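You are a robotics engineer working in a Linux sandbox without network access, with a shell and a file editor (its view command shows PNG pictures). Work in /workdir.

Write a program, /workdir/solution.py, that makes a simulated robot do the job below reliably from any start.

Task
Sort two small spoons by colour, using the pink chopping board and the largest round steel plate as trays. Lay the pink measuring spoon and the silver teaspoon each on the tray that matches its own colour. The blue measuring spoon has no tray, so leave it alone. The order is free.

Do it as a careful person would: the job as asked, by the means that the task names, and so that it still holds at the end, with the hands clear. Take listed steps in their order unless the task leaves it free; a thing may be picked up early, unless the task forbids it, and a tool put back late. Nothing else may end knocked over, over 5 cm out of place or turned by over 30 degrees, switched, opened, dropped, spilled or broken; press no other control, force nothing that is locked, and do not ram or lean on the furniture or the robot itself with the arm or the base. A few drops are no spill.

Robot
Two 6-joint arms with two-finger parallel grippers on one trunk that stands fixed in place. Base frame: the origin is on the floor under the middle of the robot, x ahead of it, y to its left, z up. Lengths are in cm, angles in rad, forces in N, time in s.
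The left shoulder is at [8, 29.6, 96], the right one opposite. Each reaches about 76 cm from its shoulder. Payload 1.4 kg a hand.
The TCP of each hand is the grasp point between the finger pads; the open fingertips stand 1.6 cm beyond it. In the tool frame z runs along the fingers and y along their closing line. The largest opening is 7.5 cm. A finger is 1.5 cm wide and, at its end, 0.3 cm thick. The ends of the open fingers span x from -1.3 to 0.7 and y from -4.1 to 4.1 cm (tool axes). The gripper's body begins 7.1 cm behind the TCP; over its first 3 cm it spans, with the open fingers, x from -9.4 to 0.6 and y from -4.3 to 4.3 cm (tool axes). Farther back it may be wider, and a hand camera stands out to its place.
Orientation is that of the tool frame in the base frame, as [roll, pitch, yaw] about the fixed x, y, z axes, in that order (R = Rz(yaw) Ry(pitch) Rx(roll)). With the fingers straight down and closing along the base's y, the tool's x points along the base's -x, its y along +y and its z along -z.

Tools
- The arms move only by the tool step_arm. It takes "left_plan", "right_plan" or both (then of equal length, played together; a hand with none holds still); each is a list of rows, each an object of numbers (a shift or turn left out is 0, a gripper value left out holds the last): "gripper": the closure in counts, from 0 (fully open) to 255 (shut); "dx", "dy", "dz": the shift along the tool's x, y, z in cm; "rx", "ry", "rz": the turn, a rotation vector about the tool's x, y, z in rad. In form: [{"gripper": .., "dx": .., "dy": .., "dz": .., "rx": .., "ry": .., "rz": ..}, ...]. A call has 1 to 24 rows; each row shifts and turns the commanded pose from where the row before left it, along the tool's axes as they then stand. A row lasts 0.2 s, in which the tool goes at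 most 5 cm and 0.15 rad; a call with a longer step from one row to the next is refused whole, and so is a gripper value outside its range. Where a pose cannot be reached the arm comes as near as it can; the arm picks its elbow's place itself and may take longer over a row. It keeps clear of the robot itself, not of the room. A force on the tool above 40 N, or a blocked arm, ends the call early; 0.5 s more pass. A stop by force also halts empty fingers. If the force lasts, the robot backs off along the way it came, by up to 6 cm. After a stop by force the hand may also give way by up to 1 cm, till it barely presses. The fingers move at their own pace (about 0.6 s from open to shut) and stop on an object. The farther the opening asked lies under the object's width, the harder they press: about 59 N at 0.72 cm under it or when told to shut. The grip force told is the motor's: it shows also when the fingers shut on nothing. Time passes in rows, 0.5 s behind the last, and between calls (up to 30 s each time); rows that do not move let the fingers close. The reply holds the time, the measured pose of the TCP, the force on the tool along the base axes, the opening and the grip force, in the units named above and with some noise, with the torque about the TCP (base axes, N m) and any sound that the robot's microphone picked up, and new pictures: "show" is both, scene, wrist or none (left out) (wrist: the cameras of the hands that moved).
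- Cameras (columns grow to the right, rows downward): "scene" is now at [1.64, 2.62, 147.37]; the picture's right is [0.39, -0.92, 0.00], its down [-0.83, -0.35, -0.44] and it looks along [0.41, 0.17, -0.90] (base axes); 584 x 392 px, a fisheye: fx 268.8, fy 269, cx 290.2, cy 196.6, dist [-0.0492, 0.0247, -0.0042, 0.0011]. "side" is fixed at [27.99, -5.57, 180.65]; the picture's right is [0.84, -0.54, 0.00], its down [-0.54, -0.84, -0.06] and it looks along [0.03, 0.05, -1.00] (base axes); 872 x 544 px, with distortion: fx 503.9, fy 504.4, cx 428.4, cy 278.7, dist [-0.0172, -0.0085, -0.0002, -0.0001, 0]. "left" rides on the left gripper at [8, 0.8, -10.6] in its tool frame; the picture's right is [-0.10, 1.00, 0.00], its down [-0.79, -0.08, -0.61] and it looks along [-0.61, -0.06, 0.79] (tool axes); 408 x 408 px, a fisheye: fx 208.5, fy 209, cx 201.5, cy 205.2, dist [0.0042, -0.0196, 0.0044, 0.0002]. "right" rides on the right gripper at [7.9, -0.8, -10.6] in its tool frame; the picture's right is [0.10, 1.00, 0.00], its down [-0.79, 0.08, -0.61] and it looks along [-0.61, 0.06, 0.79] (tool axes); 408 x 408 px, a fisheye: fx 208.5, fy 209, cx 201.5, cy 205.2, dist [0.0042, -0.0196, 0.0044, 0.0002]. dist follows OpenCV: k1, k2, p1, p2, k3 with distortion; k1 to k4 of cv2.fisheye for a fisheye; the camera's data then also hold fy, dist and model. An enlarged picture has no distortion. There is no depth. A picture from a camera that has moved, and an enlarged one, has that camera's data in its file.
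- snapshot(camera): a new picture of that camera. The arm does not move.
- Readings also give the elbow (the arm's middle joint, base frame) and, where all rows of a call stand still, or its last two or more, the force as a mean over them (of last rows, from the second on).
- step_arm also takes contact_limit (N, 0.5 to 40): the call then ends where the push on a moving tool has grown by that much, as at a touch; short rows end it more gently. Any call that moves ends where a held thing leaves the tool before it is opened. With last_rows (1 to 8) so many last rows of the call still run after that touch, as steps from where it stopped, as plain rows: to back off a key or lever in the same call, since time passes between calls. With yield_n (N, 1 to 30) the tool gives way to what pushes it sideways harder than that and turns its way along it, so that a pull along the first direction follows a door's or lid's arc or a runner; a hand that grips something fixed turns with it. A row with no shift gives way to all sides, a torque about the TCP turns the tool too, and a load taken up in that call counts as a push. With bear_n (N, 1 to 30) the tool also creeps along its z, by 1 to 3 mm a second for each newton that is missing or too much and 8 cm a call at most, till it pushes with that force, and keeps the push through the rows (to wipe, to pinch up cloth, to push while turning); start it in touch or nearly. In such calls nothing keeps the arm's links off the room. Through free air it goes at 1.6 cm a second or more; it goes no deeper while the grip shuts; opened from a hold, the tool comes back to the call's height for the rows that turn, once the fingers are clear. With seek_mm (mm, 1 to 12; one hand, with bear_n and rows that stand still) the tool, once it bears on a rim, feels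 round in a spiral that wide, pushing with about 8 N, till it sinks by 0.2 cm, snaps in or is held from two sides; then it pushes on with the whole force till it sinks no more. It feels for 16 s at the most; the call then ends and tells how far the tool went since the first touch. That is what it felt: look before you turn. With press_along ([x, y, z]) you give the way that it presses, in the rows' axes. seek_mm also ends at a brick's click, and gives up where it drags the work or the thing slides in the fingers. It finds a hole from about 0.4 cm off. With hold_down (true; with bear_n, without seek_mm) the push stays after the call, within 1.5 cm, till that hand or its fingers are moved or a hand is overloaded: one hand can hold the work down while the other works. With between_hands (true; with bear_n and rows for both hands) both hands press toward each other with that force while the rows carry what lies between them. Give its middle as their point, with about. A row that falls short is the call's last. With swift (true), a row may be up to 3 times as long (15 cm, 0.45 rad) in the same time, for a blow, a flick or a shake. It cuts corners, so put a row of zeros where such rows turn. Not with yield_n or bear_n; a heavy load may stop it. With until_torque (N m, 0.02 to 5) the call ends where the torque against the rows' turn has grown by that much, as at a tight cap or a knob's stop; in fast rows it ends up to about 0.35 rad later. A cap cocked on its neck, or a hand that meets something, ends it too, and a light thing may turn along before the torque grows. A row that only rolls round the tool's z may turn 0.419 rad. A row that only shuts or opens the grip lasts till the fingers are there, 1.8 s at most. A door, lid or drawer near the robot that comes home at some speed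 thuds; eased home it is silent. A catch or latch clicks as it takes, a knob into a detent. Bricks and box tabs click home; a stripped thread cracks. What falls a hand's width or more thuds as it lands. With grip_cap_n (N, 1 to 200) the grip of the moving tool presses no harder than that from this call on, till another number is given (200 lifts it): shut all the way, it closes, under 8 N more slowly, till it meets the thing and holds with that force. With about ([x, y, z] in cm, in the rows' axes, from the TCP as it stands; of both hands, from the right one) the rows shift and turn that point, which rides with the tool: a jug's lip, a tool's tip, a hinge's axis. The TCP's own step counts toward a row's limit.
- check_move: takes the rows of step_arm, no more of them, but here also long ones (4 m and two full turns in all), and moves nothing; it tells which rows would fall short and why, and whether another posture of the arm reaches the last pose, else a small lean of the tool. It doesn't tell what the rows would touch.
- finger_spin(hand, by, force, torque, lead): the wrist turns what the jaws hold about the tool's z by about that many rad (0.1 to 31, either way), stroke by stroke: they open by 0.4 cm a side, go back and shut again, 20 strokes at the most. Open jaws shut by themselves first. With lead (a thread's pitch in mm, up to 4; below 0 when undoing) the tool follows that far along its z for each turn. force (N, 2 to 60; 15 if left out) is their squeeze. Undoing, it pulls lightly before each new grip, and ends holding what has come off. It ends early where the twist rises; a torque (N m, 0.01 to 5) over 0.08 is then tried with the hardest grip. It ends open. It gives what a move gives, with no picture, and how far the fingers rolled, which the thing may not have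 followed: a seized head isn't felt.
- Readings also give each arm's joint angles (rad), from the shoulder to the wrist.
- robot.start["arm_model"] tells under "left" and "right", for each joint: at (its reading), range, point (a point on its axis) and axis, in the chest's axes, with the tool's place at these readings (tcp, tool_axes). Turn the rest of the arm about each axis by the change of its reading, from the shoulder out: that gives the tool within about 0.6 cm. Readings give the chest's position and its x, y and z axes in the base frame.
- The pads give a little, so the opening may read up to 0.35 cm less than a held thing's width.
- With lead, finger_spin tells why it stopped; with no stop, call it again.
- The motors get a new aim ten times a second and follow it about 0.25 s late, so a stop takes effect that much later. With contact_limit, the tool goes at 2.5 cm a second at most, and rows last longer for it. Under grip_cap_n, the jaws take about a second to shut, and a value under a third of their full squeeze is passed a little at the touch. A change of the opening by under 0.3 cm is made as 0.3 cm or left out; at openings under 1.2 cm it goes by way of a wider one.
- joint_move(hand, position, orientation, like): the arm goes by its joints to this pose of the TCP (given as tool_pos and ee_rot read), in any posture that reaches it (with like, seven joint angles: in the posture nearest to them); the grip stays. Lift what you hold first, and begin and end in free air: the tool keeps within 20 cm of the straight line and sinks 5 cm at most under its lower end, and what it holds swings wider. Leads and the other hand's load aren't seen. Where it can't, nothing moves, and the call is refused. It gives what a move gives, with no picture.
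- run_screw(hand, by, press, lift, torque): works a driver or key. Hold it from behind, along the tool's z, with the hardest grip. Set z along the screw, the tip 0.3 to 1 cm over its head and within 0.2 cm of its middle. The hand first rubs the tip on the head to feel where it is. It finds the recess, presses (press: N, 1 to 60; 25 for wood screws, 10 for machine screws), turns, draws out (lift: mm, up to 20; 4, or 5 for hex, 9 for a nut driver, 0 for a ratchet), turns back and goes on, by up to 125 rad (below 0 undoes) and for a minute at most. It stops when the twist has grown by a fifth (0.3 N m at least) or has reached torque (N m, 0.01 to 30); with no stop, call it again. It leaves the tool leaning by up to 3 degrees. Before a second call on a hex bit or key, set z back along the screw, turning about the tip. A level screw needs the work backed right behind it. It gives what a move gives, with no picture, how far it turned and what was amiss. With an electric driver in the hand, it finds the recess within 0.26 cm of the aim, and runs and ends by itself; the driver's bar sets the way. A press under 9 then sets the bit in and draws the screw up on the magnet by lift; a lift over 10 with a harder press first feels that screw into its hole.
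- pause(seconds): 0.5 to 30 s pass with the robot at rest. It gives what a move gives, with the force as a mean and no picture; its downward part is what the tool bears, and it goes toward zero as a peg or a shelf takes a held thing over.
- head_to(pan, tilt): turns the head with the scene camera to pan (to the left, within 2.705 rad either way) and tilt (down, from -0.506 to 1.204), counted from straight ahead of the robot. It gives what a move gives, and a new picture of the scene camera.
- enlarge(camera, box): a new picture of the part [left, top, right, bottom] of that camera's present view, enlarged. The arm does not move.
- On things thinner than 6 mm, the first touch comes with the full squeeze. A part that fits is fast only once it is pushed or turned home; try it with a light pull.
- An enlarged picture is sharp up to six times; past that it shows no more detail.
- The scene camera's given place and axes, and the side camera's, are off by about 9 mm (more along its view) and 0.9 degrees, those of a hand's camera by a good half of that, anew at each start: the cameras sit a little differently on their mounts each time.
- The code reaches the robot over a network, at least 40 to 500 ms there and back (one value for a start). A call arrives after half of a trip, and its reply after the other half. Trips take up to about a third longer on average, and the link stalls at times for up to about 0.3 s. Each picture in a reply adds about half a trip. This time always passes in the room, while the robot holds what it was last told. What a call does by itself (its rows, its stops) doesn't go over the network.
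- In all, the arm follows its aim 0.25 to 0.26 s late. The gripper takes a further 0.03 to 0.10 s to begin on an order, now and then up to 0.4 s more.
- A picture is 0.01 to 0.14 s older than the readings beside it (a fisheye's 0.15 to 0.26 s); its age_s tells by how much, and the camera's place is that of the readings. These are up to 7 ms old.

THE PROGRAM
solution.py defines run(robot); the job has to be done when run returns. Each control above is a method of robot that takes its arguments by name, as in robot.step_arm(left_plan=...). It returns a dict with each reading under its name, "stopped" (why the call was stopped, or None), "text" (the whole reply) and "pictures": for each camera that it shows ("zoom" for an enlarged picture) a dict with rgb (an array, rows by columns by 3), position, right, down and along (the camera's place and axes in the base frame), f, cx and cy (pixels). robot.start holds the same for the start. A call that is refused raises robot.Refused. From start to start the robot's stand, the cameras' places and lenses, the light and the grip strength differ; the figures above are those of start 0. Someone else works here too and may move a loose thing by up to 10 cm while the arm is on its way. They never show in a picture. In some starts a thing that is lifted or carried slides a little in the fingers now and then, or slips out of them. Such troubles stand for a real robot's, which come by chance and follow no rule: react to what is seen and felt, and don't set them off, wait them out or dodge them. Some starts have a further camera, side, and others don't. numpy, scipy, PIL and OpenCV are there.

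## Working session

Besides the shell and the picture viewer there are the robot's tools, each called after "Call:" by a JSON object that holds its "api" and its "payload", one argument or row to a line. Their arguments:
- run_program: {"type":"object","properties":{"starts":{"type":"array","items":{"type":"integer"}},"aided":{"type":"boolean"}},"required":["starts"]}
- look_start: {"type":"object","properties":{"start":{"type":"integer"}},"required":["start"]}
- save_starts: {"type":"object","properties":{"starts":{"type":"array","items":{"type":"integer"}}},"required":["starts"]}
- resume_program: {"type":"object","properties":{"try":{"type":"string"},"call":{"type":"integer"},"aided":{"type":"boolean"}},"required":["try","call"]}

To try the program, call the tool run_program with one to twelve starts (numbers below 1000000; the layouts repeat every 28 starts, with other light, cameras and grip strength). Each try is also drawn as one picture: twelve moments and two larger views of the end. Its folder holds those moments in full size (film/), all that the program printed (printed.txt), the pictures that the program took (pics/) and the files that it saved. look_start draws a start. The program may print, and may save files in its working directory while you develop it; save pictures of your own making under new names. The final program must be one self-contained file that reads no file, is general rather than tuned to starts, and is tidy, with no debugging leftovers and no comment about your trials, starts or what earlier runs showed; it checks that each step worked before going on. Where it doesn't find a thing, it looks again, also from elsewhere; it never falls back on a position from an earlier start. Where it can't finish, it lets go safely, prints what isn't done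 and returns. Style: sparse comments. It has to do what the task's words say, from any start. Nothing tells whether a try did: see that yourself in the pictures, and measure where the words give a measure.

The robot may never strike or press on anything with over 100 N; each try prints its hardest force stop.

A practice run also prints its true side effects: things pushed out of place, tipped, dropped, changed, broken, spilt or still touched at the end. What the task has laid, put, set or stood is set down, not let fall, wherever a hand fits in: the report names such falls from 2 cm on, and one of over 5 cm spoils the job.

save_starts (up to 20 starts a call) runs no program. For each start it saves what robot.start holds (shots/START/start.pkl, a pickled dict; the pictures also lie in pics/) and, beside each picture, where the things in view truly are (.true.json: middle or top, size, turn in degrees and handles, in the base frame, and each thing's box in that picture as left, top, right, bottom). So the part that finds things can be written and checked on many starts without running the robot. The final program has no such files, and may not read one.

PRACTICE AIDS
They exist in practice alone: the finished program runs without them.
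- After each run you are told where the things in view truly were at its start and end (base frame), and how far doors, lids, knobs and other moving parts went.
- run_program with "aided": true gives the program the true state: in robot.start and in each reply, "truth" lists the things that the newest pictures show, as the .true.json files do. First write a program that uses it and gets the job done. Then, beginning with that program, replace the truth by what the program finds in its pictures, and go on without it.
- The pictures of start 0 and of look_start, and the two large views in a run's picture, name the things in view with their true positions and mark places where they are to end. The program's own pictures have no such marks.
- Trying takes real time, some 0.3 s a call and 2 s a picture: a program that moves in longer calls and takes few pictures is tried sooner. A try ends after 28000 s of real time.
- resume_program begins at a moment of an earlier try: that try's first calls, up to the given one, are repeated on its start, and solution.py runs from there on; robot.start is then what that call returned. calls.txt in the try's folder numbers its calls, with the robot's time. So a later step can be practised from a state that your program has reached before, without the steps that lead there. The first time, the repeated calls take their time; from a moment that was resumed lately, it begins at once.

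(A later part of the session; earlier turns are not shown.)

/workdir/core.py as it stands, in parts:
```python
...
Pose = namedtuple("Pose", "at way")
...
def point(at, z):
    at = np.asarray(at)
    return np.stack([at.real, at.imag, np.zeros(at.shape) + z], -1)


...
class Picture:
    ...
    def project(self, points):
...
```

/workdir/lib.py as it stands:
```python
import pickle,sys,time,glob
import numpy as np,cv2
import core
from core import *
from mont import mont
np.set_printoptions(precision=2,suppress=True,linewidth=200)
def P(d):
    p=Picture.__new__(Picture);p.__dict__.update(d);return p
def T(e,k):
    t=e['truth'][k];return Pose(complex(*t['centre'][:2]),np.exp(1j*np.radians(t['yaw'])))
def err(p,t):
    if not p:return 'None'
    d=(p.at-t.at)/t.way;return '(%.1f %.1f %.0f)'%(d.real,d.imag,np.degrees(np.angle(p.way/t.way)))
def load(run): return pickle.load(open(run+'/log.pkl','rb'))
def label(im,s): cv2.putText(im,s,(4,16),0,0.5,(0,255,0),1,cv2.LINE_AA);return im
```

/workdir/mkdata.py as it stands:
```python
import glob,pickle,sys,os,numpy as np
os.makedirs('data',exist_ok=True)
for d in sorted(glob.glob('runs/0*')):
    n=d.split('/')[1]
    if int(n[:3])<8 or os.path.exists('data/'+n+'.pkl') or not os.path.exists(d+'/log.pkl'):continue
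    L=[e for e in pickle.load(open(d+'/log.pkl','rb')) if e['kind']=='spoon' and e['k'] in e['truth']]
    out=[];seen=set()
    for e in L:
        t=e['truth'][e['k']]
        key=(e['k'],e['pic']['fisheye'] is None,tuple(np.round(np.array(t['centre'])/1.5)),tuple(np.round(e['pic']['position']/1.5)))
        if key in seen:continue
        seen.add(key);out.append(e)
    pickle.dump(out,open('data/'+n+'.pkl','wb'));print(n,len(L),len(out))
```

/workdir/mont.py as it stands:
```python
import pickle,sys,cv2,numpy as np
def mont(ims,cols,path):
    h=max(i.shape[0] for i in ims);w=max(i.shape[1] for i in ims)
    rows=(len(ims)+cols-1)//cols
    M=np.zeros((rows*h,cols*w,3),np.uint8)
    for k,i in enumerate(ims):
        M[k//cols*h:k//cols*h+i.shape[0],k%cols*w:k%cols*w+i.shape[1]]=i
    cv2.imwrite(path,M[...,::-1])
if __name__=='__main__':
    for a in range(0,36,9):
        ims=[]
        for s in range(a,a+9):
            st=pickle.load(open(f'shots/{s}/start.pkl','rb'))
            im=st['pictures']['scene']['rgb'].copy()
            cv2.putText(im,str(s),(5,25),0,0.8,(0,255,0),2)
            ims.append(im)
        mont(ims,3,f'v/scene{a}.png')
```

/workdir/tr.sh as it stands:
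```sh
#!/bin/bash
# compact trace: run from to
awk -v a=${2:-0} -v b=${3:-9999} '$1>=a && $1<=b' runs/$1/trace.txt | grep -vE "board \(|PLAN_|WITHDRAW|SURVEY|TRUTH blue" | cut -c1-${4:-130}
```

Call:
{"api": "run_program", "payload": {
  "starts": [14,28,29,30,31,32,33,34],
  "aided": true
}}

```text
start 14: the program ran to its end; ended at 518 s after 356 calls; force stops 0; side effects: none; picture: runs/012_start14/film.png
truly, at the start (base frame, cm): measuring spoon middle [44.2, 0.7, 77.2], turned -45.0 degrees; chopping board middle [62.9, 19.8, 76.6], turned -45.0 degrees; teaspoon middle [60.8, 17.7, 77.9], turned -45.0 degrees; large steel plate middle [38.9, 0.7, 77.2], turned -45.0 degrees; measuring spoon middle [54.3, -18.9, 76.6], turned -45.0 degrees; small spoon middle [64.9, -15.7, 82.3], turned -134.0 degrees; long spoon middle [66.7, -18.4, 88.0], turned -151.0 degrees; small spoon middle [67.7, -12.5, 81.4], turned 45.0 degrees; long spoon middle [68.5, -18.7, 86.1], turned -116.0 degrees; long spoon middle [70.0, -13.9, 88.0], turned 73.0 degrees; long spoon middle [68.9, -20.4, 88.0], turned -163.0 degrees; cutlery caddy middle [70.2, -17.8, 83.4], turned -45.0 degrees; long spoon middle [71.0, -21.7, 87.0], turned -118.0 degrees; drink stirrer middle [73.1, -16.2, 89.8], turned 56.0 degrees; drink stirrer middle [72.7, -23.5, 88.4], turned -136.0 degrees; long spoon middle [72.8, -24.2, 88.0], turned -97.0 degrees
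truly, at the end (base frame, cm): measuring spoon middle [60.6, 20.0, 78.1], turned 19.0 degrees; chopping board middle [62.9, 19.8, 76.6], turned -45.0 degrees; teaspoon middle [36.2, 0.0, 77.1], turned -45.0 degrees; large steel plate middle [39.7, -0.8, 77.2], turned -54.0 degrees
truly, parts that move: mixer safety pin slides from 0 (shut) to 4 (open) mm: -0 at the start, -0 to -0 on the way, -0 at the end; mixer drive coupling turns from 0 (shut) to 360 (open) degrees: 0 at the start, 0 to 0 on the way, 0 at the end
trouble dropped
trouble dropped
trouble dropped
trouble dropped
Done: both spoons lie on their trays.

start 28: the program ran to its end; ended at 710 s after 437 calls; force stops 0; side effects: teaspoon was let fall 4 cm into its place; picture: runs/012_start28/film.png
truly, at the start (base frame, cm): measuring spoon middle [37.1, 0.7, 77.2], turned -45.0 degrees; chopping board middle [55.9, 19.8, 76.6], turned -45.0 degrees; teaspoon middle [53.7, 17.7, 77.9], turned -45.0 degrees; large steel plate middle [31.8, 0.7, 77.2], turned -45.0 degrees; measuring spoon middle [47.2, -18.9, 76.6], turned -45.0 degrees; small spoon middle [57.8, -15.7, 82.3], turned -134.0 degrees; long spoon middle [59.7, -18.4, 88.0], turned -151.0 degrees; small spoon middle [60.6, -12.5, 81.4], turned 45.0 degrees; long spoon middle [63.0, -13.9, 88.0], turned 73.0 degrees; long spoon middle [61.5, -18.7, 86.1], turned -116.0 degrees; long spoon middle [61.9, -20.4, 88.0], turned -163.0 degrees; cutlery caddy middle [63.1, -17.8, 83.4], turned -45.0 degrees; long spoon middle [63.9, -21.8, 87.0], turned -118.0 degrees; drink stirrer middle [66.0, -16.3, 89.8], turned 56.0 degrees; drink stirrer middle [65.7, -23.6, 88.4], turned -136.0 degrees; long spoon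 middle [66.7, -18.4, 87.4], turned 16.0 degrees
truly, at the end (base frame, cm): measuring spoon middle [54.9, 18.1, 78.1], turned 11.0 degrees; chopping board middle [55.9, 19.8, 76.6], turned -45.0 degrees; teaspoon middle [31.8, 1.4, 77.1], turned -84.0 degrees; large steel plate middle [32.2, -1.9, 77.2], turned -53.0 degrees; measuring spoon middle [47.2, -18.9, 76.6], turned -45.0 degrees; long spoon middle [59.7, -18.4, 88.0], turned -151.0 degrees; long spoon middle [61.9, -20.4, 88.0], turned -163.0 degrees
truly, parts that move: mixer rotor turns from 0 (shut) to 360 (open) degrees: 0 at the start, 0 to 0 on the way, 0 at the end
trouble dropped
trouble the fingers missed the teaspoon
trouble the teaspoon slipped out of the fingers
trouble the fingers missed the teaspoon
trouble the fingers missed the teaspoon
trouble the teaspoon did not stay in place
trouble dropped
trouble dropped
Done: both spoons lie on their trays.

start 29: the program ran to its end; ended at 636 s after 395 calls; force stops 0; side effects: none; picture: runs/012_start29/film.png
truly, at the start (base frame, cm): measuring spoon middle [44.2, 0.7, 77.2], turned -45.0 degrees; chopping board middle [62.9, 19.8, 76.6], turned -45.0 degrees; teaspoon middle [60.8, 17.7, 77.9], turned -45.0 degrees; large steel plate middle [38.9, 0.7, 77.2], turned -45.0 degrees; measuring spoon middle [54.3, -18.9, 76.6], turned -45.0 degrees; small spoon middle [64.9, -15.7, 82.3], turned -134.0 degrees; long spoon middle [66.7, -18.4, 88.0], turned -151.0 degrees; long spoon middle [68.5, -18.7, 86.1], turned -116.0 degrees; long spoon middle [70.0, -13.9, 88.0], turned 73.0 degrees; long spoon middle [68.9, -20.4, 88.0], turned -163.0 degrees; cutlery caddy middle [70.2, -17.8, 83.4], turned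 -45.0 degrees; long spoon middle [71.0, -21.7, 87.0], turned -118.0 degrees; drink stirrer middle [73.1, -16.2, 89.8], turned 56.0 degrees; drink stirrer middle [72.7, -23.5, 88.4], turned -136.0 degrees; long spoon middle [73.8, -18.3, 87.4], turned 16.0 degrees; long spoon middle [72.8, -24.2, 88.0], turned -97.0 degrees
truly, at the end (base frame, cm): measuring spoon middle [59.9, 21.5, 78.1], turned 41.0 degrees; chopping board middle [63.0, 19.8, 76.6], turned -45.0 degrees; teaspoon middle [37.7, -2.1, 77.1], turned -54.0 degrees; large steel plate middle [40.0, -0.3, 77.2], turned -49.0 degrees
truly, parts that move: mixer rotor turns from 0 (shut) to 360 (open) degrees: 0 at the start, 0 to 0 on the way, 0 at the end
trouble dropped
trouble the fingers missed the teaspoon
trouble the fingers missed the teaspoon
trouble dropped
trouble dropped
Done: both spoons lie on their trays.

start 30: the program ran to its end; ended at 588 s after 386 calls; force stops 0; side effects: none; picture: runs/012_start30/film.png
truly, at the start (base frame, cm): measuring spoon middle [40.6, -2.9, 77.2], turned -45.0 degrees; chopping board middle [59.4, 16.3, 76.6], turned -45.0 degrees; teaspoon middle [57.3, 14.1, 77.9], turned -45.0 degrees; large steel plate middle [35.4, -2.8, 77.2], turned -45.0 degrees; measuring spoon middle [50.7, -22.5, 76.6], turned -45.0 degrees; long spoon middle [63.2, -21.9, 88.0], turned -151.0 degrees; small spoon middle [61.3, -19.3, 82.3], turned -134.0 degrees; long spoon middle [65.0, -22.3, 86.1], turned -116.0 degrees; long spoon middle [65.4, -24.0, 88.0], turned -163.0 degrees; long spoon middle [66.5, -17.4, 88.0], turned 73.0 degrees; small spoon middle [64.1, -16.1, 81.4], turned 45.0 degrees; long spoon middle [67.4,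 -25.3, 87.0], turned -118.0 degrees; drink stirrer middle [69.5, -19.8, 89.8], turned 56.0 degrees; cutlery caddy middle [66.6, -21.4, 83.4], turned -45.0 degrees; drink stirrer middle [69.2, -27.1, 88.4], turned -136.0 degrees; long spoon middle [69.2, -27.8, 88.0], turned -97.0 degrees
truly, at the end (base frame, cm): measuring spoon middle [58.8, 15.3, 78.1], turned -10.0 degrees; chopping board middle [59.4, 16.3, 76.6], turned -45.0 degrees; teaspoon middle [32.5, -4.7, 77.1], turned -62.0 degrees; large steel plate middle [36.8, -2.3, 77.2], turned -42.0 degrees; measuring spoon middle [50.7, -22.5, 76.6], turned -45.0 degrees; long spoon middle [63.2, -21.9, 88.0], turned -151.0 degrees
truly, parts that move: mixer safety pin slides from 0 (shut) to 4 (open) mm: -0 at the start, -0 to -0 on the way, -0 at the end; mixer drive coupling turns from 0 (shut) to 360 (open) degrees: 0 at the start, 0 to 0 on the way, 0 at the end
trouble dropped
trouble the teaspoon slipped out of the fingers
trouble dropped
trouble dropped
Done: both spoons lie on their trays.

start 31: the program ran to its end; ended at 768 s after 496 calls; force stops 0; side effects: none; picture: runs/012_start31/film.png
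truly, at the start (base frame, cm): measuring spoon middle [37.1, 0.7, 77.2], turned -45.0 degrees; chopping board middle [55.9, 19.8, 76.6], turned -45.0 degrees; teaspoon middle [53.7, 17.7, 77.9], turned -45.0 degrees; large steel plate middle [31.8, 0.7, 77.2], turned -45.0 degrees; measuring spoon middle [47.2, -18.9, 76.6], turned -45.0 degrees; long spoon middle [61.9, -20.4, 88.0], turned -163.0 degrees; long spoon middle [59.7, -18.4, 88.0], turned -151.0 degrees; drink stirrer middle [65.7, -23.5, 88.4], turned -136.0 degrees; long spoon middle [65.7, -24.2, 88.0], turned -97.0 degrees; long spoon middle [63.9, -21.7, 87.0], turned -118.0 degrees; long spoon middle [61.5, -18.7, 86.1], turned -116.0 degrees; small spoon middle [57.8, -15.7, 82.3], turned -134.0 degrees; cutlery caddy middle [63.1, -17.8, 83.4], turned -45.0 degrees; long spoon middle [66.7, -18.3, 87.4], turned 16.0 degrees; drink stirrer middle [66.0, -16.3, 89.8], turned 56.0 degrees; long spoon middle [68.7, -20.5, 87.5], turned 24.0 degrees
truly, at the end (base frame, cm): measuring spoon middle [56.3, 19.5, 78.1], turned 27.0 degrees; chopping board middle [55.9, 19.8, 76.6], turned -45.0 degrees; teaspoon middle [36.9, 0.3, 77.1], turned -138.0 degrees; large steel plate middle [31.9, 0.6, 77.2], turned -44.0 degrees; measuring spoon middle [47.2, -18.9, 76.6], turned -45.0 degrees
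truly, parts that move: mixer safety pin slides from 0 (shut) to 4 (open) mm: -0 at the start, -0 to -0 on the way, -0 at the end; mixer drive coupling turns from 0 (shut) to 360 (open) degrees: 0 at the start, 0 to 0 on the way, 0 at the end
trouble the teaspoon slipped out of the fingers
trouble the teaspoon slipped out of the fingers
trouble the teaspoon slipped out of the fingers
trouble dropped
trouble the teaspoon slipped out of the fingers
trouble the arm was stopped on its way
trouble the arm was stopped on its way
trouble dropped
trouble the pink measuring spoon slipped out of the fingers
trouble dropped
trouble the pink measuring spoon slipped out of the fingers
Done: both spoons lie on their trays.

start 32: the program ran to its end; ended at 648 s after 398 calls; force stops 0; side effects: none; picture: runs/012_start32/film.png
truly, at the start (base frame, cm): measuring spoon middle [44.2, 0.7, 77.2], turned -45.0 degrees; chopping board middle [62.9, 19.8, 76.6], turned -45.0 degrees; teaspoon middle [60.8, 17.7, 77.9], turned -45.0 degrees; large steel plate middle [38.9, 0.7, 77.2], turned -45.0 degrees; measuring spoon middle [54.3, -18.9, 76.6], turned -45.0 degrees; small spoon middle [64.9, -15.7, 82.3], turned -134.0 degrees; long spoon middle [66.7, -18.4, 88.0], turned -151.0 degrees; long spoon middle [68.5, -18.7, 86.1], turned -116.0 degrees; long spoon middle [70.0, -13.9, 88.0], turned 73.0 degrees; long spoon middle [68.9, -20.4, 88.0], turned -163.0 degrees; cutlery caddy middle [70.2, -17.8, 83.4], turned -45.0 degrees; long spoon middle [71.0, -21.7, 87.0], turned -118.0 degrees; drink stirrer middle [73.1, -16.2, 89.8], turned 56.0 degrees; drink stirrer middle [72.7, -23.5, 88.4], turned -136.0 degrees; long spoon middle [72.8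, -24.2, 88.0], turned -97.0 degrees; long spoon middle [73.8, -18.3, 87.4], turned 16.0 degrees
truly, at the end (base frame, cm): measuring spoon middle [60.8, 18.7, 78.1], turned 4.0 degrees; chopping board middle [62.9, 19.8, 76.6], turned -45.0 degrees; teaspoon middle [35.4, 2.4, 77.1], turned -117.0 degrees; large steel plate middle [38.8, -1.1, 77.2], turned -47.0 degrees
truly, parts that move: mixer safety pin slides from 0 (shut) to 4 (open) mm: -0 at the start, -0 to -0 on the way, -0 at the end; mixer drive coupling turns from 0 (shut) to 360 (open) degrees: 0 at the start, 0 to 0 on the way, 0 at the end
trouble dropped
trouble dropped
trouble dropped
trouble the pink measuring spoon slipped out of the fingers
trouble dropped
Done: both spoons lie on their trays.

start 33: the program ran to its end; ended at 599 s after 430 calls; force stops 0; side effects: none; picture: runs/012_start33/film.png
truly, at the start (base frame, cm): measuring spoon middle [40.6, -2.9, 77.2], turned -45.0 degrees; chopping board middle [59.4, 16.3, 76.6], turned -45.0 degrees; teaspoon middle [57.3, 14.1, 77.9], turned -45.0 degrees; large steel plate middle [35.4, -2.8, 77.2], turned -45.0 degrees; measuring spoon middle [50.7, -22.5, 76.6], turned -45.0 degrees; long spoon middle [63.2, -21.9, 88.0], turned -151.0 degrees; small spoon middle [61.3, -19.3, 82.3], turned -134.0 degrees; long spoon middle [66.5, -17.4, 88.0], turned 73.0 degrees; long spoon middle [65.0, -22.3, 86.1], turned -116.0 degrees; long spoon middle [65.4, -24.0, 88.0], turned -163.0 degrees; small spoon middle [64.1, -16.1, 81.4], turned 45.0 degrees
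truly, at the end (base frame, cm): measuring spoon middle [56.9, 16.9, 78.1], turned 30.0 degrees; chopping board middle [59.4, 16.2, 76.6], turned -45.0 degrees; teaspoon middle [34.8, -5.1, 77.1], turned -59.0 degrees; large steel plate middle [35.3, -4.8, 77.2], turned -48.0 degrees; measuring spoon middle [50.7, -22.5, 76.6], turned -45.0 degrees; long spoon middle [63.2, -21.9, 88.0], turned -151.0 degrees
truly, parts that move: mixer safety pin slides from 0 (shut) to 4 (open) mm: -0 at the start, -0 to -0 on the way, -0 at the end; mixer drive coupling turns from 0 (shut) to 360 (open) degrees: 0 at the start, 0 to 0 on the way, 0 at the end
trouble dropped
trouble the teaspoon slipped out of the fingers
trouble the teaspoon slipped out of the fingers
trouble the teaspoon did not stay in place
trouble dropped
trouble the pink measuring spoon slipped out of the fingers
Done: both spoons lie on their trays.

start 34: the program ran to its end; ended at 536 s after 390 calls; force stops 0; side effects: none; picture: runs/012_start34/film.png
truly, at the start (base frame, cm): measuring spoon middle [37.1, 0.7, 77.2], turned -45.0 degrees; chopping board middle [55.9, 19.8, 76.6], turned -45.0 degrees; teaspoon middle [53.7, 17.7, 77.9], turned -45.0 degrees; large steel plate middle [31.8, 0.7, 77.2], turned -45.0 degrees; measuring spoon middle [47.2, -18.9, 76.6], turned -45.0 degrees; long spoon middle [59.7, -18.4, 88.0], turned -151.0 degrees; long spoon middle [61.9, -20.4, 88.0], turned -163.0 degrees; long spoon middle [61.5, -18.7, 86.1], turned -116.0 degrees; long spoon middle [63.9, -21.7, 87.0], turned -118.0 degrees; drink stirrer middle [65.7, -23.5, 88.4], turned -136.0 degrees; long spoon middle [65.7, -24.2, 88.0], turned -97.0 degrees; small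 spoon middle [57.8, -15.7, 82.3], turned -134.0 degrees; cutlery caddy middle [63.1, -17.8, 83.4], turned -45.0 degrees; long spoon middle [63.0, -13.9, 88.0], turned 73.0 degrees
truly, at the end (base frame, cm): measuring spoon middle [53.9, 18.8, 78.1], turned 30.0 degrees; chopping board middle [55.9, 19.8, 76.6], turned -45.0 degrees; teaspoon middle [30.5, -3.0, 77.1], turned -29.0 degrees; large steel plate middle [32.5, -0.1, 77.2], turned -48.0 degrees; measuring spoon middle [47.2, -18.9, 76.6], turned -45.0 degrees; long spoon middle [59.7, -18.4, 88.0], turned -151.0 degrees; long spoon middle [61.9, -20.4, 88.0], turned -163.0 degrees
truly, parts that move: mixer drive coupling turns from 0 (shut) to 360 (open) degrees: 0 at the start, 0 to 0 on the way, 0 at the end; mixer rotor turns from 0 (shut) to 360 (open) degrees: 0 at the start, 0 to 0 on the way, 0 at the end
trouble the fingers missed the teaspoon
trouble the fingers missed the teaspoon
trouble the fingers missed the teaspoon
trouble the fingers missed the teaspoon
trouble dropped
trouble dropped
trouble dropped
Done: both spoons lie on their trays.
```

```bash
cd /workdir && python mkdata.py >/dev/null; for n in 28 29 34; do echo == $n; ./tr.sh 012_start$n | grep -E "TRUTH (tea|plate|pink)|DROP|>>|ORACLE| l 7 .*gap (0|1|2)\.[0-9]+ |cross" | grep -v "^   0.0" | sed -E 's/ +/ /g; s/F \[[^]]*\]//; s/np.complex128//g' | cut -c1-80; done | head -230
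```

```text
== 28
 46.5 #26 l 7 [53.5 18. 76.96]  gap 0.51 30.4 
 49.3 cross [((46.6+12.6j), 32), ((39.4+6.6j), 32)]
 59.8 DROP teaspoon r 9.1
 63.4 >> trouble dropped
 70.5 TRUTH pink [36.9, 0.5, 77.2] -47.0 20 [75.7, 78.8]
 70.5 TRUTH tea [39.9, 7.3, 78.0] 25.0 2 [77.1, 78.8]
 83.4 ORACLE track weak
 86.4 ORACLE track weak
 102.6 ORACLE track weak
 102.6 >> trouble the fingers missed the teaspoon
 124.1 ORACLE track weak
 127.1 ORACLE track weak
 144.4 ORACLE track wrong
 148.1 #86 l 7 [37.62 6.09 76.36]  gap 0.68 51.1 
 151.1 cross []
 158.8 TRUTH pink [37.0, -0.1, 77.2] -48.0 20 [75.7, 78.8]
 158.8 TRUTH tea [30.4, -0.5, 82.1] -50.0 1 [81.4, 82.9]
 158.8 TRUTH plate [32.0, -0.1, 77.2] -48.0 0 [76.0, 78.4]
 179.6 TRUTH tea [30.7, -1.0, 78.1] -50.0 2 [77.2, 78.9]
 193.6 TRUTH pink [37.6, -0.1, 77.2] -49.0 20 [75.7, 78.8]
 193.6 TRUTH tea [31.1, -0.8, 77.1] -51.0 13 [76.1, 78.2]
 193.6 TRUTH plate [32.7, 0.2, 77.2] -49.0 0 [76.0, 78.4]
 206.0 ORACLE track weak
 208.8 ORACLE track wrong
 211.7 ORACLE track weak
 214.4 ORACLE track weak
 216.9 ORACLE track weak
 234.1 ORACLE track wrong
 237.8 #145 l 7 [31.27 0.42 76.47]  gap 0.2 30.3 
 240.8 cross [((38.5+7j), -123), ((45.9+12.6j), -123)]
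 249.0 >> trouble the teaspoon slipped out of the fingers
 257.9 TRUTH pink [37.3, -0.5, 77.2] -48.0 20 [75.7, 78.8]
 257.9 TRUTH tea [33.6, 3.2, 77.1] -99.0 5 [76.3, 77.9]
 257.9 TRUTH plate [32.4, -0.4, 77.2] -48.0 0 [76.0, 78.4]
 271.3 ORACLE track weak
 274.6 ORACLE track weak
 279.7 ORACLE track wrong
 283.7 ORACLE track wrong
 299.7 ORACLE track weak
 299.7 >> trouble the fingers missed the teaspoon
 324.1 ORACLE track weak
 327.5 ORACLE track weak
 332.3 ORACLE track wrong
 336.3 ORACLE track weak
 341.1 ORACLE track weak
 345.1 ORACLE track wrong
 361.2 ORACLE track weak
 361.2 >> trouble the fingers missed the teaspoon
 385.8 ORACLE track weak
 388.6 ORACLE track weak
 393.4 ORACLE track weak
 398.4 ORACLE track weak
 403.4 ORACLE track weak
 408.5 ORACLE track weak
 413.5 ORACLE track wrong
 417.5 ORACLE track weak
 417.5 >> trouble the teaspoon did not stay in place
 463.0 #279 l 7 [38.6 -0.7 76.44]  gap 1.16 29.4 
 466.0 cross [((40.6+2.1j), 17), ((47.4+10j), 17)]
 470.4 DROP pink measuring spoon r 6.3
 473.6 >> trouble dropped
 481.0 TRUTH pink [34.8, 1.0, 77.8] -23.0 8 [76.0, 79.6]
 481.0 TRUTH tea [31.7, 2.4, 77.1] -81.0 18 [76.0, 78.3]
 481.0 TRUTH plate [32.3, -0.7, 77.2] -49.0 0 [76.0, 78.4]
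 515.6 #310 l 7 [35.96 1.06 76.44]  gap 1.16 28.9 
 518.7 cross [((39.7+4.5j), 25), ((46.7+10.6j), 25)]
 534.0 TRUTH pink [56.2, 19.6, 82.3] -25.0 10 [80.5, 84.0]
 534.0 TRUTH tea [31.6, 2.0, 77.1] -82.0 18 [76.0, 78.3]
 534.0 TRUTH plate [32.1, -1.1, 77.2] -50.0 0 [76.0, 78.4]
 534.0 cross []
 536.7 TRUTH pink [54.3, 19.9, 81.2] -25.0 11 [79.3, 83.1]
 555.1 TRUTH pink [54.9, 19.8, 78.5] -25.0 10 [76.8, 80.3]
 565.5 TRUTH pink [54.6, 19.4, 78.1] -25.0 20 [76.5, 79.6]
 603.6 #368 l 7 [53.85 19.82 76.96]  gap 0.88 31.7 
 606.7 cross [((46.4+11j), 30), ((40.4+3.6j), 30)]
 615.5 DROP pink measuring spoon r 9.2
 619.6 >> trouble dropped
 625.3 TRUTH pink [40.7, 4.0, 78.1] 14.0 2 [77.1, 79.2]
 661.6 #402 l 7 [38.36 3.38 76.42]  gap 0.99 30.0 
 664.6 cross [((39.1+4.6j), 29), ((46.2+10.9j), 29)]
 677.1 TRUTH pink [57.5, 19.1, 82.4] 14.0 9 [80.6, 84.2]
 677.1 TRUTH tea [31.8, 1.4, 77.1] -84.0 18 [76.0, 78.3]
 677.1 TRUTH plate [32.2, -1.9, 77.2] -53.0 0 [76.0, 78.4]
 677.1 cross []
 680.1 TRUTH pink [54.4, 18.5, 81.4] 14.0 9 [79.7, 83.0]
 697.2 TRUTH pink [54.9, 18.3, 78.6] 14.0 8 [77.0, 80.3]
 709.0 TRUTH pink [54.9, 18.1, 78.1] 11.0 20 [76.5, 79.6]
 709.0 >> Done: both spoons lie on their trays.
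== 29
 28.6 TRUTH tea [61.7, 24.6, 77.9] -37.0 18 [76.8, 79.1]
 57.7 #33 l 7 [61.19 25.12 77.26]  gap 0.58 32.7 
 61.7 cross [((50.3+14.8j), 40), ((43.5+8j), 40)]
 72.3 DROP teaspoon r 9.3
 75.6 >> trouble dropped
 82.7 TRUTH tea [45.2, 9.0, 78.0] 41.0 2 [77.1, 78.8]
 82.7 ORACLE survey teaspoon
 95.8 ORACLE track weak
 98.8 ORACLE track weak
 101.8 ORACLE track weak
 104.7 ORACLE track weak
 107.7 ORACLE track weak
 123.8 ORACLE track weak
 127.3 #75 l 7 [43.02 6.62 76.53]  gap 0.68 47.8 
 130.4 cross []
 138.1 TRUTH pink [44.4, 0.2, 77.2] -47.0 20 [75.7, 78.8]
 138.1 TRUTH tea [35.9, 0.5, 82.1] -34.0 3 [81.0, 83.1]
 138.1 TRUTH plate [39.3, 0.1, 77.2] -47.0 0 [76.0, 78.4]
 159.6 TRUTH tea [36.1, 0.1, 77.9] -34.0 2 [77.1, 78.8]
 173.5 TRUTH tea [36.1, 0.1, 77.1] -34.0 0 [76.4, 77.8]
 173.5 ORACLE survey teaspoon
 188.9 ORACLE track weak
 196.8 ORACLE track weak
 199.7 ORACLE track weak
 216.0 ORACLE track weak
 216.0 >> trouble the fingers missed the teaspoon
 226.6 ORACLE survey teaspoon
 240.5 ORACLE track weak
 243.5 ORACLE track wrong
 246.5 ORACLE track wrong
 262.8 ORACLE track weak
 262.8 >> trouble the fingers missed the teaspoon
 273.6 ORACLE survey teaspoon
 287.5 ORACLE track weak
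 290.6 ORACLE track weak
 294.1 ORACLE track weak
 296.9 ORACLE track weak
 313.0 ORACLE track weak
 316.6 #193 l 7 [35.06 0.69 76.57]  gap 0.58 29.5 
 319.6 cross []
 322.3 TRUTH tea [37.1, -1.6, 82.2] -53.0 14 [81.1, 83.3]
 344.8 TRUTH tea [37.3, -1.8, 77.1] -53.0 14 [76.0, 78.2]
 359.1 TRUTH pink [44.7, 0.3, 77.2] -47.0 20 [75.7, 78.8]
 359.1 TRUTH tea [37.5, -1.6, 77.1] -53.0 0 [76.4, 77.8]
 359.1 TRUTH plate [39.6, 0.3, 77.2] -47.0 0 [76.0, 78.4]
 398.0 #246 l 7 [44.31 0.27 76.57]  gap 0.9 28.0 
 402.6 cross [((46.8+3.7j), 26), ((52.9+11.1j), 26)]
 412.1 DROP pink measuring spoon r 13.2
 415.1 >> trouble dropped
 420.9 TRUTH pink [50.2, 8.8, 78.6] 28.0 11 [76.7, 80.6]
 458.2 #280 l 7 [51. 8.63 77.37]  gap 1.13 32.1 
 462.8 cross [((51.4+8.9j), 27), ((52.9+11.7j), 27)]
 472.4 TRUTH pink [58.0, 21.9, 82.1] 28.0 14 [80.0, 84.2]
 489.7 TRUTH pink [58.1, 22.0, 78.6] 28.0 14 [76.6, 80.7]
 500.3 TRUTH pink [58.0, 21.7, 78.1] 28.0 20 [76.5, 79.6]
 536.2 #330 l 7 [56.79 20.83 77.3 ]  gap 0.96 31.1 
 539.2 cross [((50.9+14.6j), 42), ((43.9+7.6j), 42)]
 546.8 DROP pink measuring spoon r 9.1
 550.0 >> trouble dropped
 557.2 TRUTH pink [44.3, 8.6, 77.8] 45.0 7 [76.2, 79.4]
 592.5 #364 l 7 [42.13 5.77 76.54]  gap 1.09 26.9 
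 596.3 cross [((43.3+6.7j), 43), ((50.6+13.3j), 43)]
 607.0 TRUTH pink [59.6, 21.8, 82.3] 42.0 7 [80.7, 84.0]
 607.0 TRUTH tea [37.7, -2.1, 77.1] -54.0 5 [76.3, 77.9]
 607.0 TRUTH plate [40.0, -0.3, 77.2] -49.0 0 [76.0, 78.4]
 624.5 TRUTH pink [59.7, 21.8, 78.7] 42.0 7 [77.1, 80.3]
 634.7 TRUTH pink [59.9, 21.5, 78.1] 41.0 20 [76.5, 79.6]
 634.7 >> Done: both spoons lie on their trays.
== 34
 23.0 TRUTH tea [56.0, 26.4, 77.9] -43.0 18 [76.8, 79.1]
 28.3 ORACLE track weak
 42.9 ORACLE track weak
 42.9 >> trouble the fingers missed the teaspoon
 63.2 ORACLE track weak
 65.7 ORACLE track weak
 80.1 ORACLE track weak
 80.1 >> trouble the fingers missed the teaspoon
 100.2 ORACLE track weak
 102.6 ORACLE track weak
 117.0 ORACLE track weak
 117.0 >> trouble the fingers missed the teaspoon
 136.8 ORACLE track weak
 139.4 ORACLE track weak
 153.8 >> trouble the fingers missed the teaspoon
 173.6 ORACLE track weak
 188.3 ORACLE track weak
 191.6 #134 l 7 [54.68 26.89 76.95]  gap 0.56 26.5 
 194.8 cross [((42.2+14.9j), 46), ((35.5+8.6j), 46)]
 202.7 DROP teaspoon r 16.8
 205.5 >> trouble dropped
 211.5 TRUTH tea [42.2, 15.7, 78.4] 46.0 7 [76.9, 80.0]
 222.8 ORACLE track weak
 227.6 ORACLE track weak
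 240.9 ORACLE track weak
 244.4 #170 l 7 [41.38 15.51 76.93]  gap 0.54 31.9 
 246.9 cross [((41.8+15.3j), 45), ((35.9+7.4j), 45)]
 258.0 TRUTH tea [30.1, -1.6, 82.1] -28.0 8 [80.7, 83.5]
 275.3 TRUTH pink [37.3, 0.5, 77.2] -45.0 20 [75.7, 78.8]
 275.3 TRUTH tea [30.5, -2.3, 77.7] -28.0 8 [76.4, 79.0]
 275.3 TRUTH plate [32.0, 0.5, 77.2] -45.0 0 [76.0, 78.4]
 287.2 TRUTH pink [37.5, 0.8, 77.2] -45.0 20 [75.7, 78.8]
 287.2 TRUTH tea [30.5, -2.1, 77.1] -27.0 0 [76.4, 77.8]
 287.2 TRUTH plate [32.3, 1.1, 77.2] -45.0 0 [76.0, 78.4]
 319.5 TRUTH plate [32.5, 0.9, 77.2] -46.0 0 [76.0, 78.4]
 322.7 #231 l 7 [36.99 3.21 76.04]  gap 0.93 26.8 
 325.3 cross [((39.1+5.3j), 15), ((46.1+11.9j), 15)]
 331.6 DROP pink measuring spoon r 10.9
 334.2 >> trouble dropped
 340.7 TRUTH pink [41.3, 7.5, 78.6] 23.0 13 [76.6, 80.5]
 340.7 TRUTH tea [30.4, -2.5, 77.1] -28.0 0 [76.4, 77.8]
 340.7 TRUTH plate [32.2, 0.6, 77.2] -46.0 0 [76.0, 78.4]
 373.5 #266 l 7 [36.97 6.64 76.13]  gap 1.1 25.8 
 376.8 cross [((38+7j), 32), ((44.8+13.7j), 32)]
 385.5 TRUTH pink [54.0, 20.2, 82.9] 23.0 7 [81.2, 84.5]
 385.5 TRUTH plate [32.3, 0.3, 77.2] -47.0 0 [76.0, 78.4]
 401.6 TRUTH pink [53.8, 20.3, 79.3] 22.0 6 [77.7, 80.9]
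 411.8 TRUTH pink [53.6, 20.0, 78.1] 22.0 20 [76.5, 79.6]
 444.1 #318 l 7 [51.44 19.7 76.89]  gap 0.99 31.2 
 446.6 cross [((44+13.3j), 40), ((36.2+7.2j), 40)]
 453.4 DROP pink measuring spoon r 10.1
 456.2 >> trouble dropped
 462.4 TRUTH pink [38.3, 9.0, 78.3] 33.0 4 [77.0, 79.5]
 497.8 #357 l 7 [34.09 6.8 76.16]  gap 1.15 31.2 
 500.5 cross [((36.5+8j), 39), ((44.3+14j), 39)]
 508.1 TRUTH pink [51.7, 19.3, 82.5] 32.0 7 [81.4, 83.6]
 508.1 TRUTH tea [30.5, -3.0, 77.1] -29.0 0 [76.4, 77.8]
 508.1 TRUTH plate [32.5, -0.1, 77.2] -48.0 0 [76.0, 78.4]
 508.1 cross []
 510.4 TRUTH pink [53.6, 18.9, 82.6] 33.0 7 [81.5, 83.8]
 524.8 TRUTH pink [53.9, 18.9, 79.0] 32.0 6 [77.8, 80.1]
 535.0 TRUTH pink [53.9, 18.8, 78.1] 30.0 20 [76.5, 79.6]
 535.0 >> Done: both spoons lie on their trays.
```

```bash
cd /workdir && for d in runs/012*; do echo $d $(grep -c "track tea" $d/trace.txt) $(grep -c "ORACLE track" $d/trace.txt) $(grep -c "ORACLE survey" $d/trace.txt); done; cat > an29.py <<'E'
from lib import *
# picture + top view with truth (green) and found (blue) for logged spoon searches
ims=[]
for a in sys.argv[1:]:
    run,ts=a.split(':');L=[e for e in load('runs/'+run) if e['kind']=='spoon']
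    for t in ts.split(','):
        k='pink' if t[-1]=='p' else 'tea';t=float(t.rstrip('p'))
        e=min((e for e in L if e['k']==k),key=lambda e:abs(e['t']-t));p=P(e['pic']);tr=T(e,k)
        im=p.rgb.copy();o=Pose(*e['out'][0]);z=e['truth'][k]['centre'][2]
        if p.fisheye is None:
            c=p.project(point(tr.at,z)).astype(int);h=90
            im=cv2.copyMakeBorder(im,h,h,h,h,0)[c[1]:c[1]+2*h,c[0]:c[0]+2*h]
        else: im=im[0:300,54:354]
        ims.append(label(cv2.resize(im,(400,400),interpolation=cv2.INTER_CUBIC),'%s %.0f %.2f %s'%(run[9:],e['t'],e['out'][1],err(o,tr))))
mont(ims,4,'v/a.png')
E
python an29.py 012_start34:28.3,42.9,63.2,222.8 012_start28:83.4,86.4,102.6,206,208.8,234.1,271.3,299.7 012_start29:188.9,216,243.5,262.8
```

```text
runs/012_start14 16 10 5
runs/012_start28 35 32 0
runs/012_start29 28 19 4
runs/012_start30 19 13 0
runs/012_start31 27 18 9
runs/012_start32 14 10 1
runs/012_start33 34 31 5
runs/012_start34 24 15 0
```

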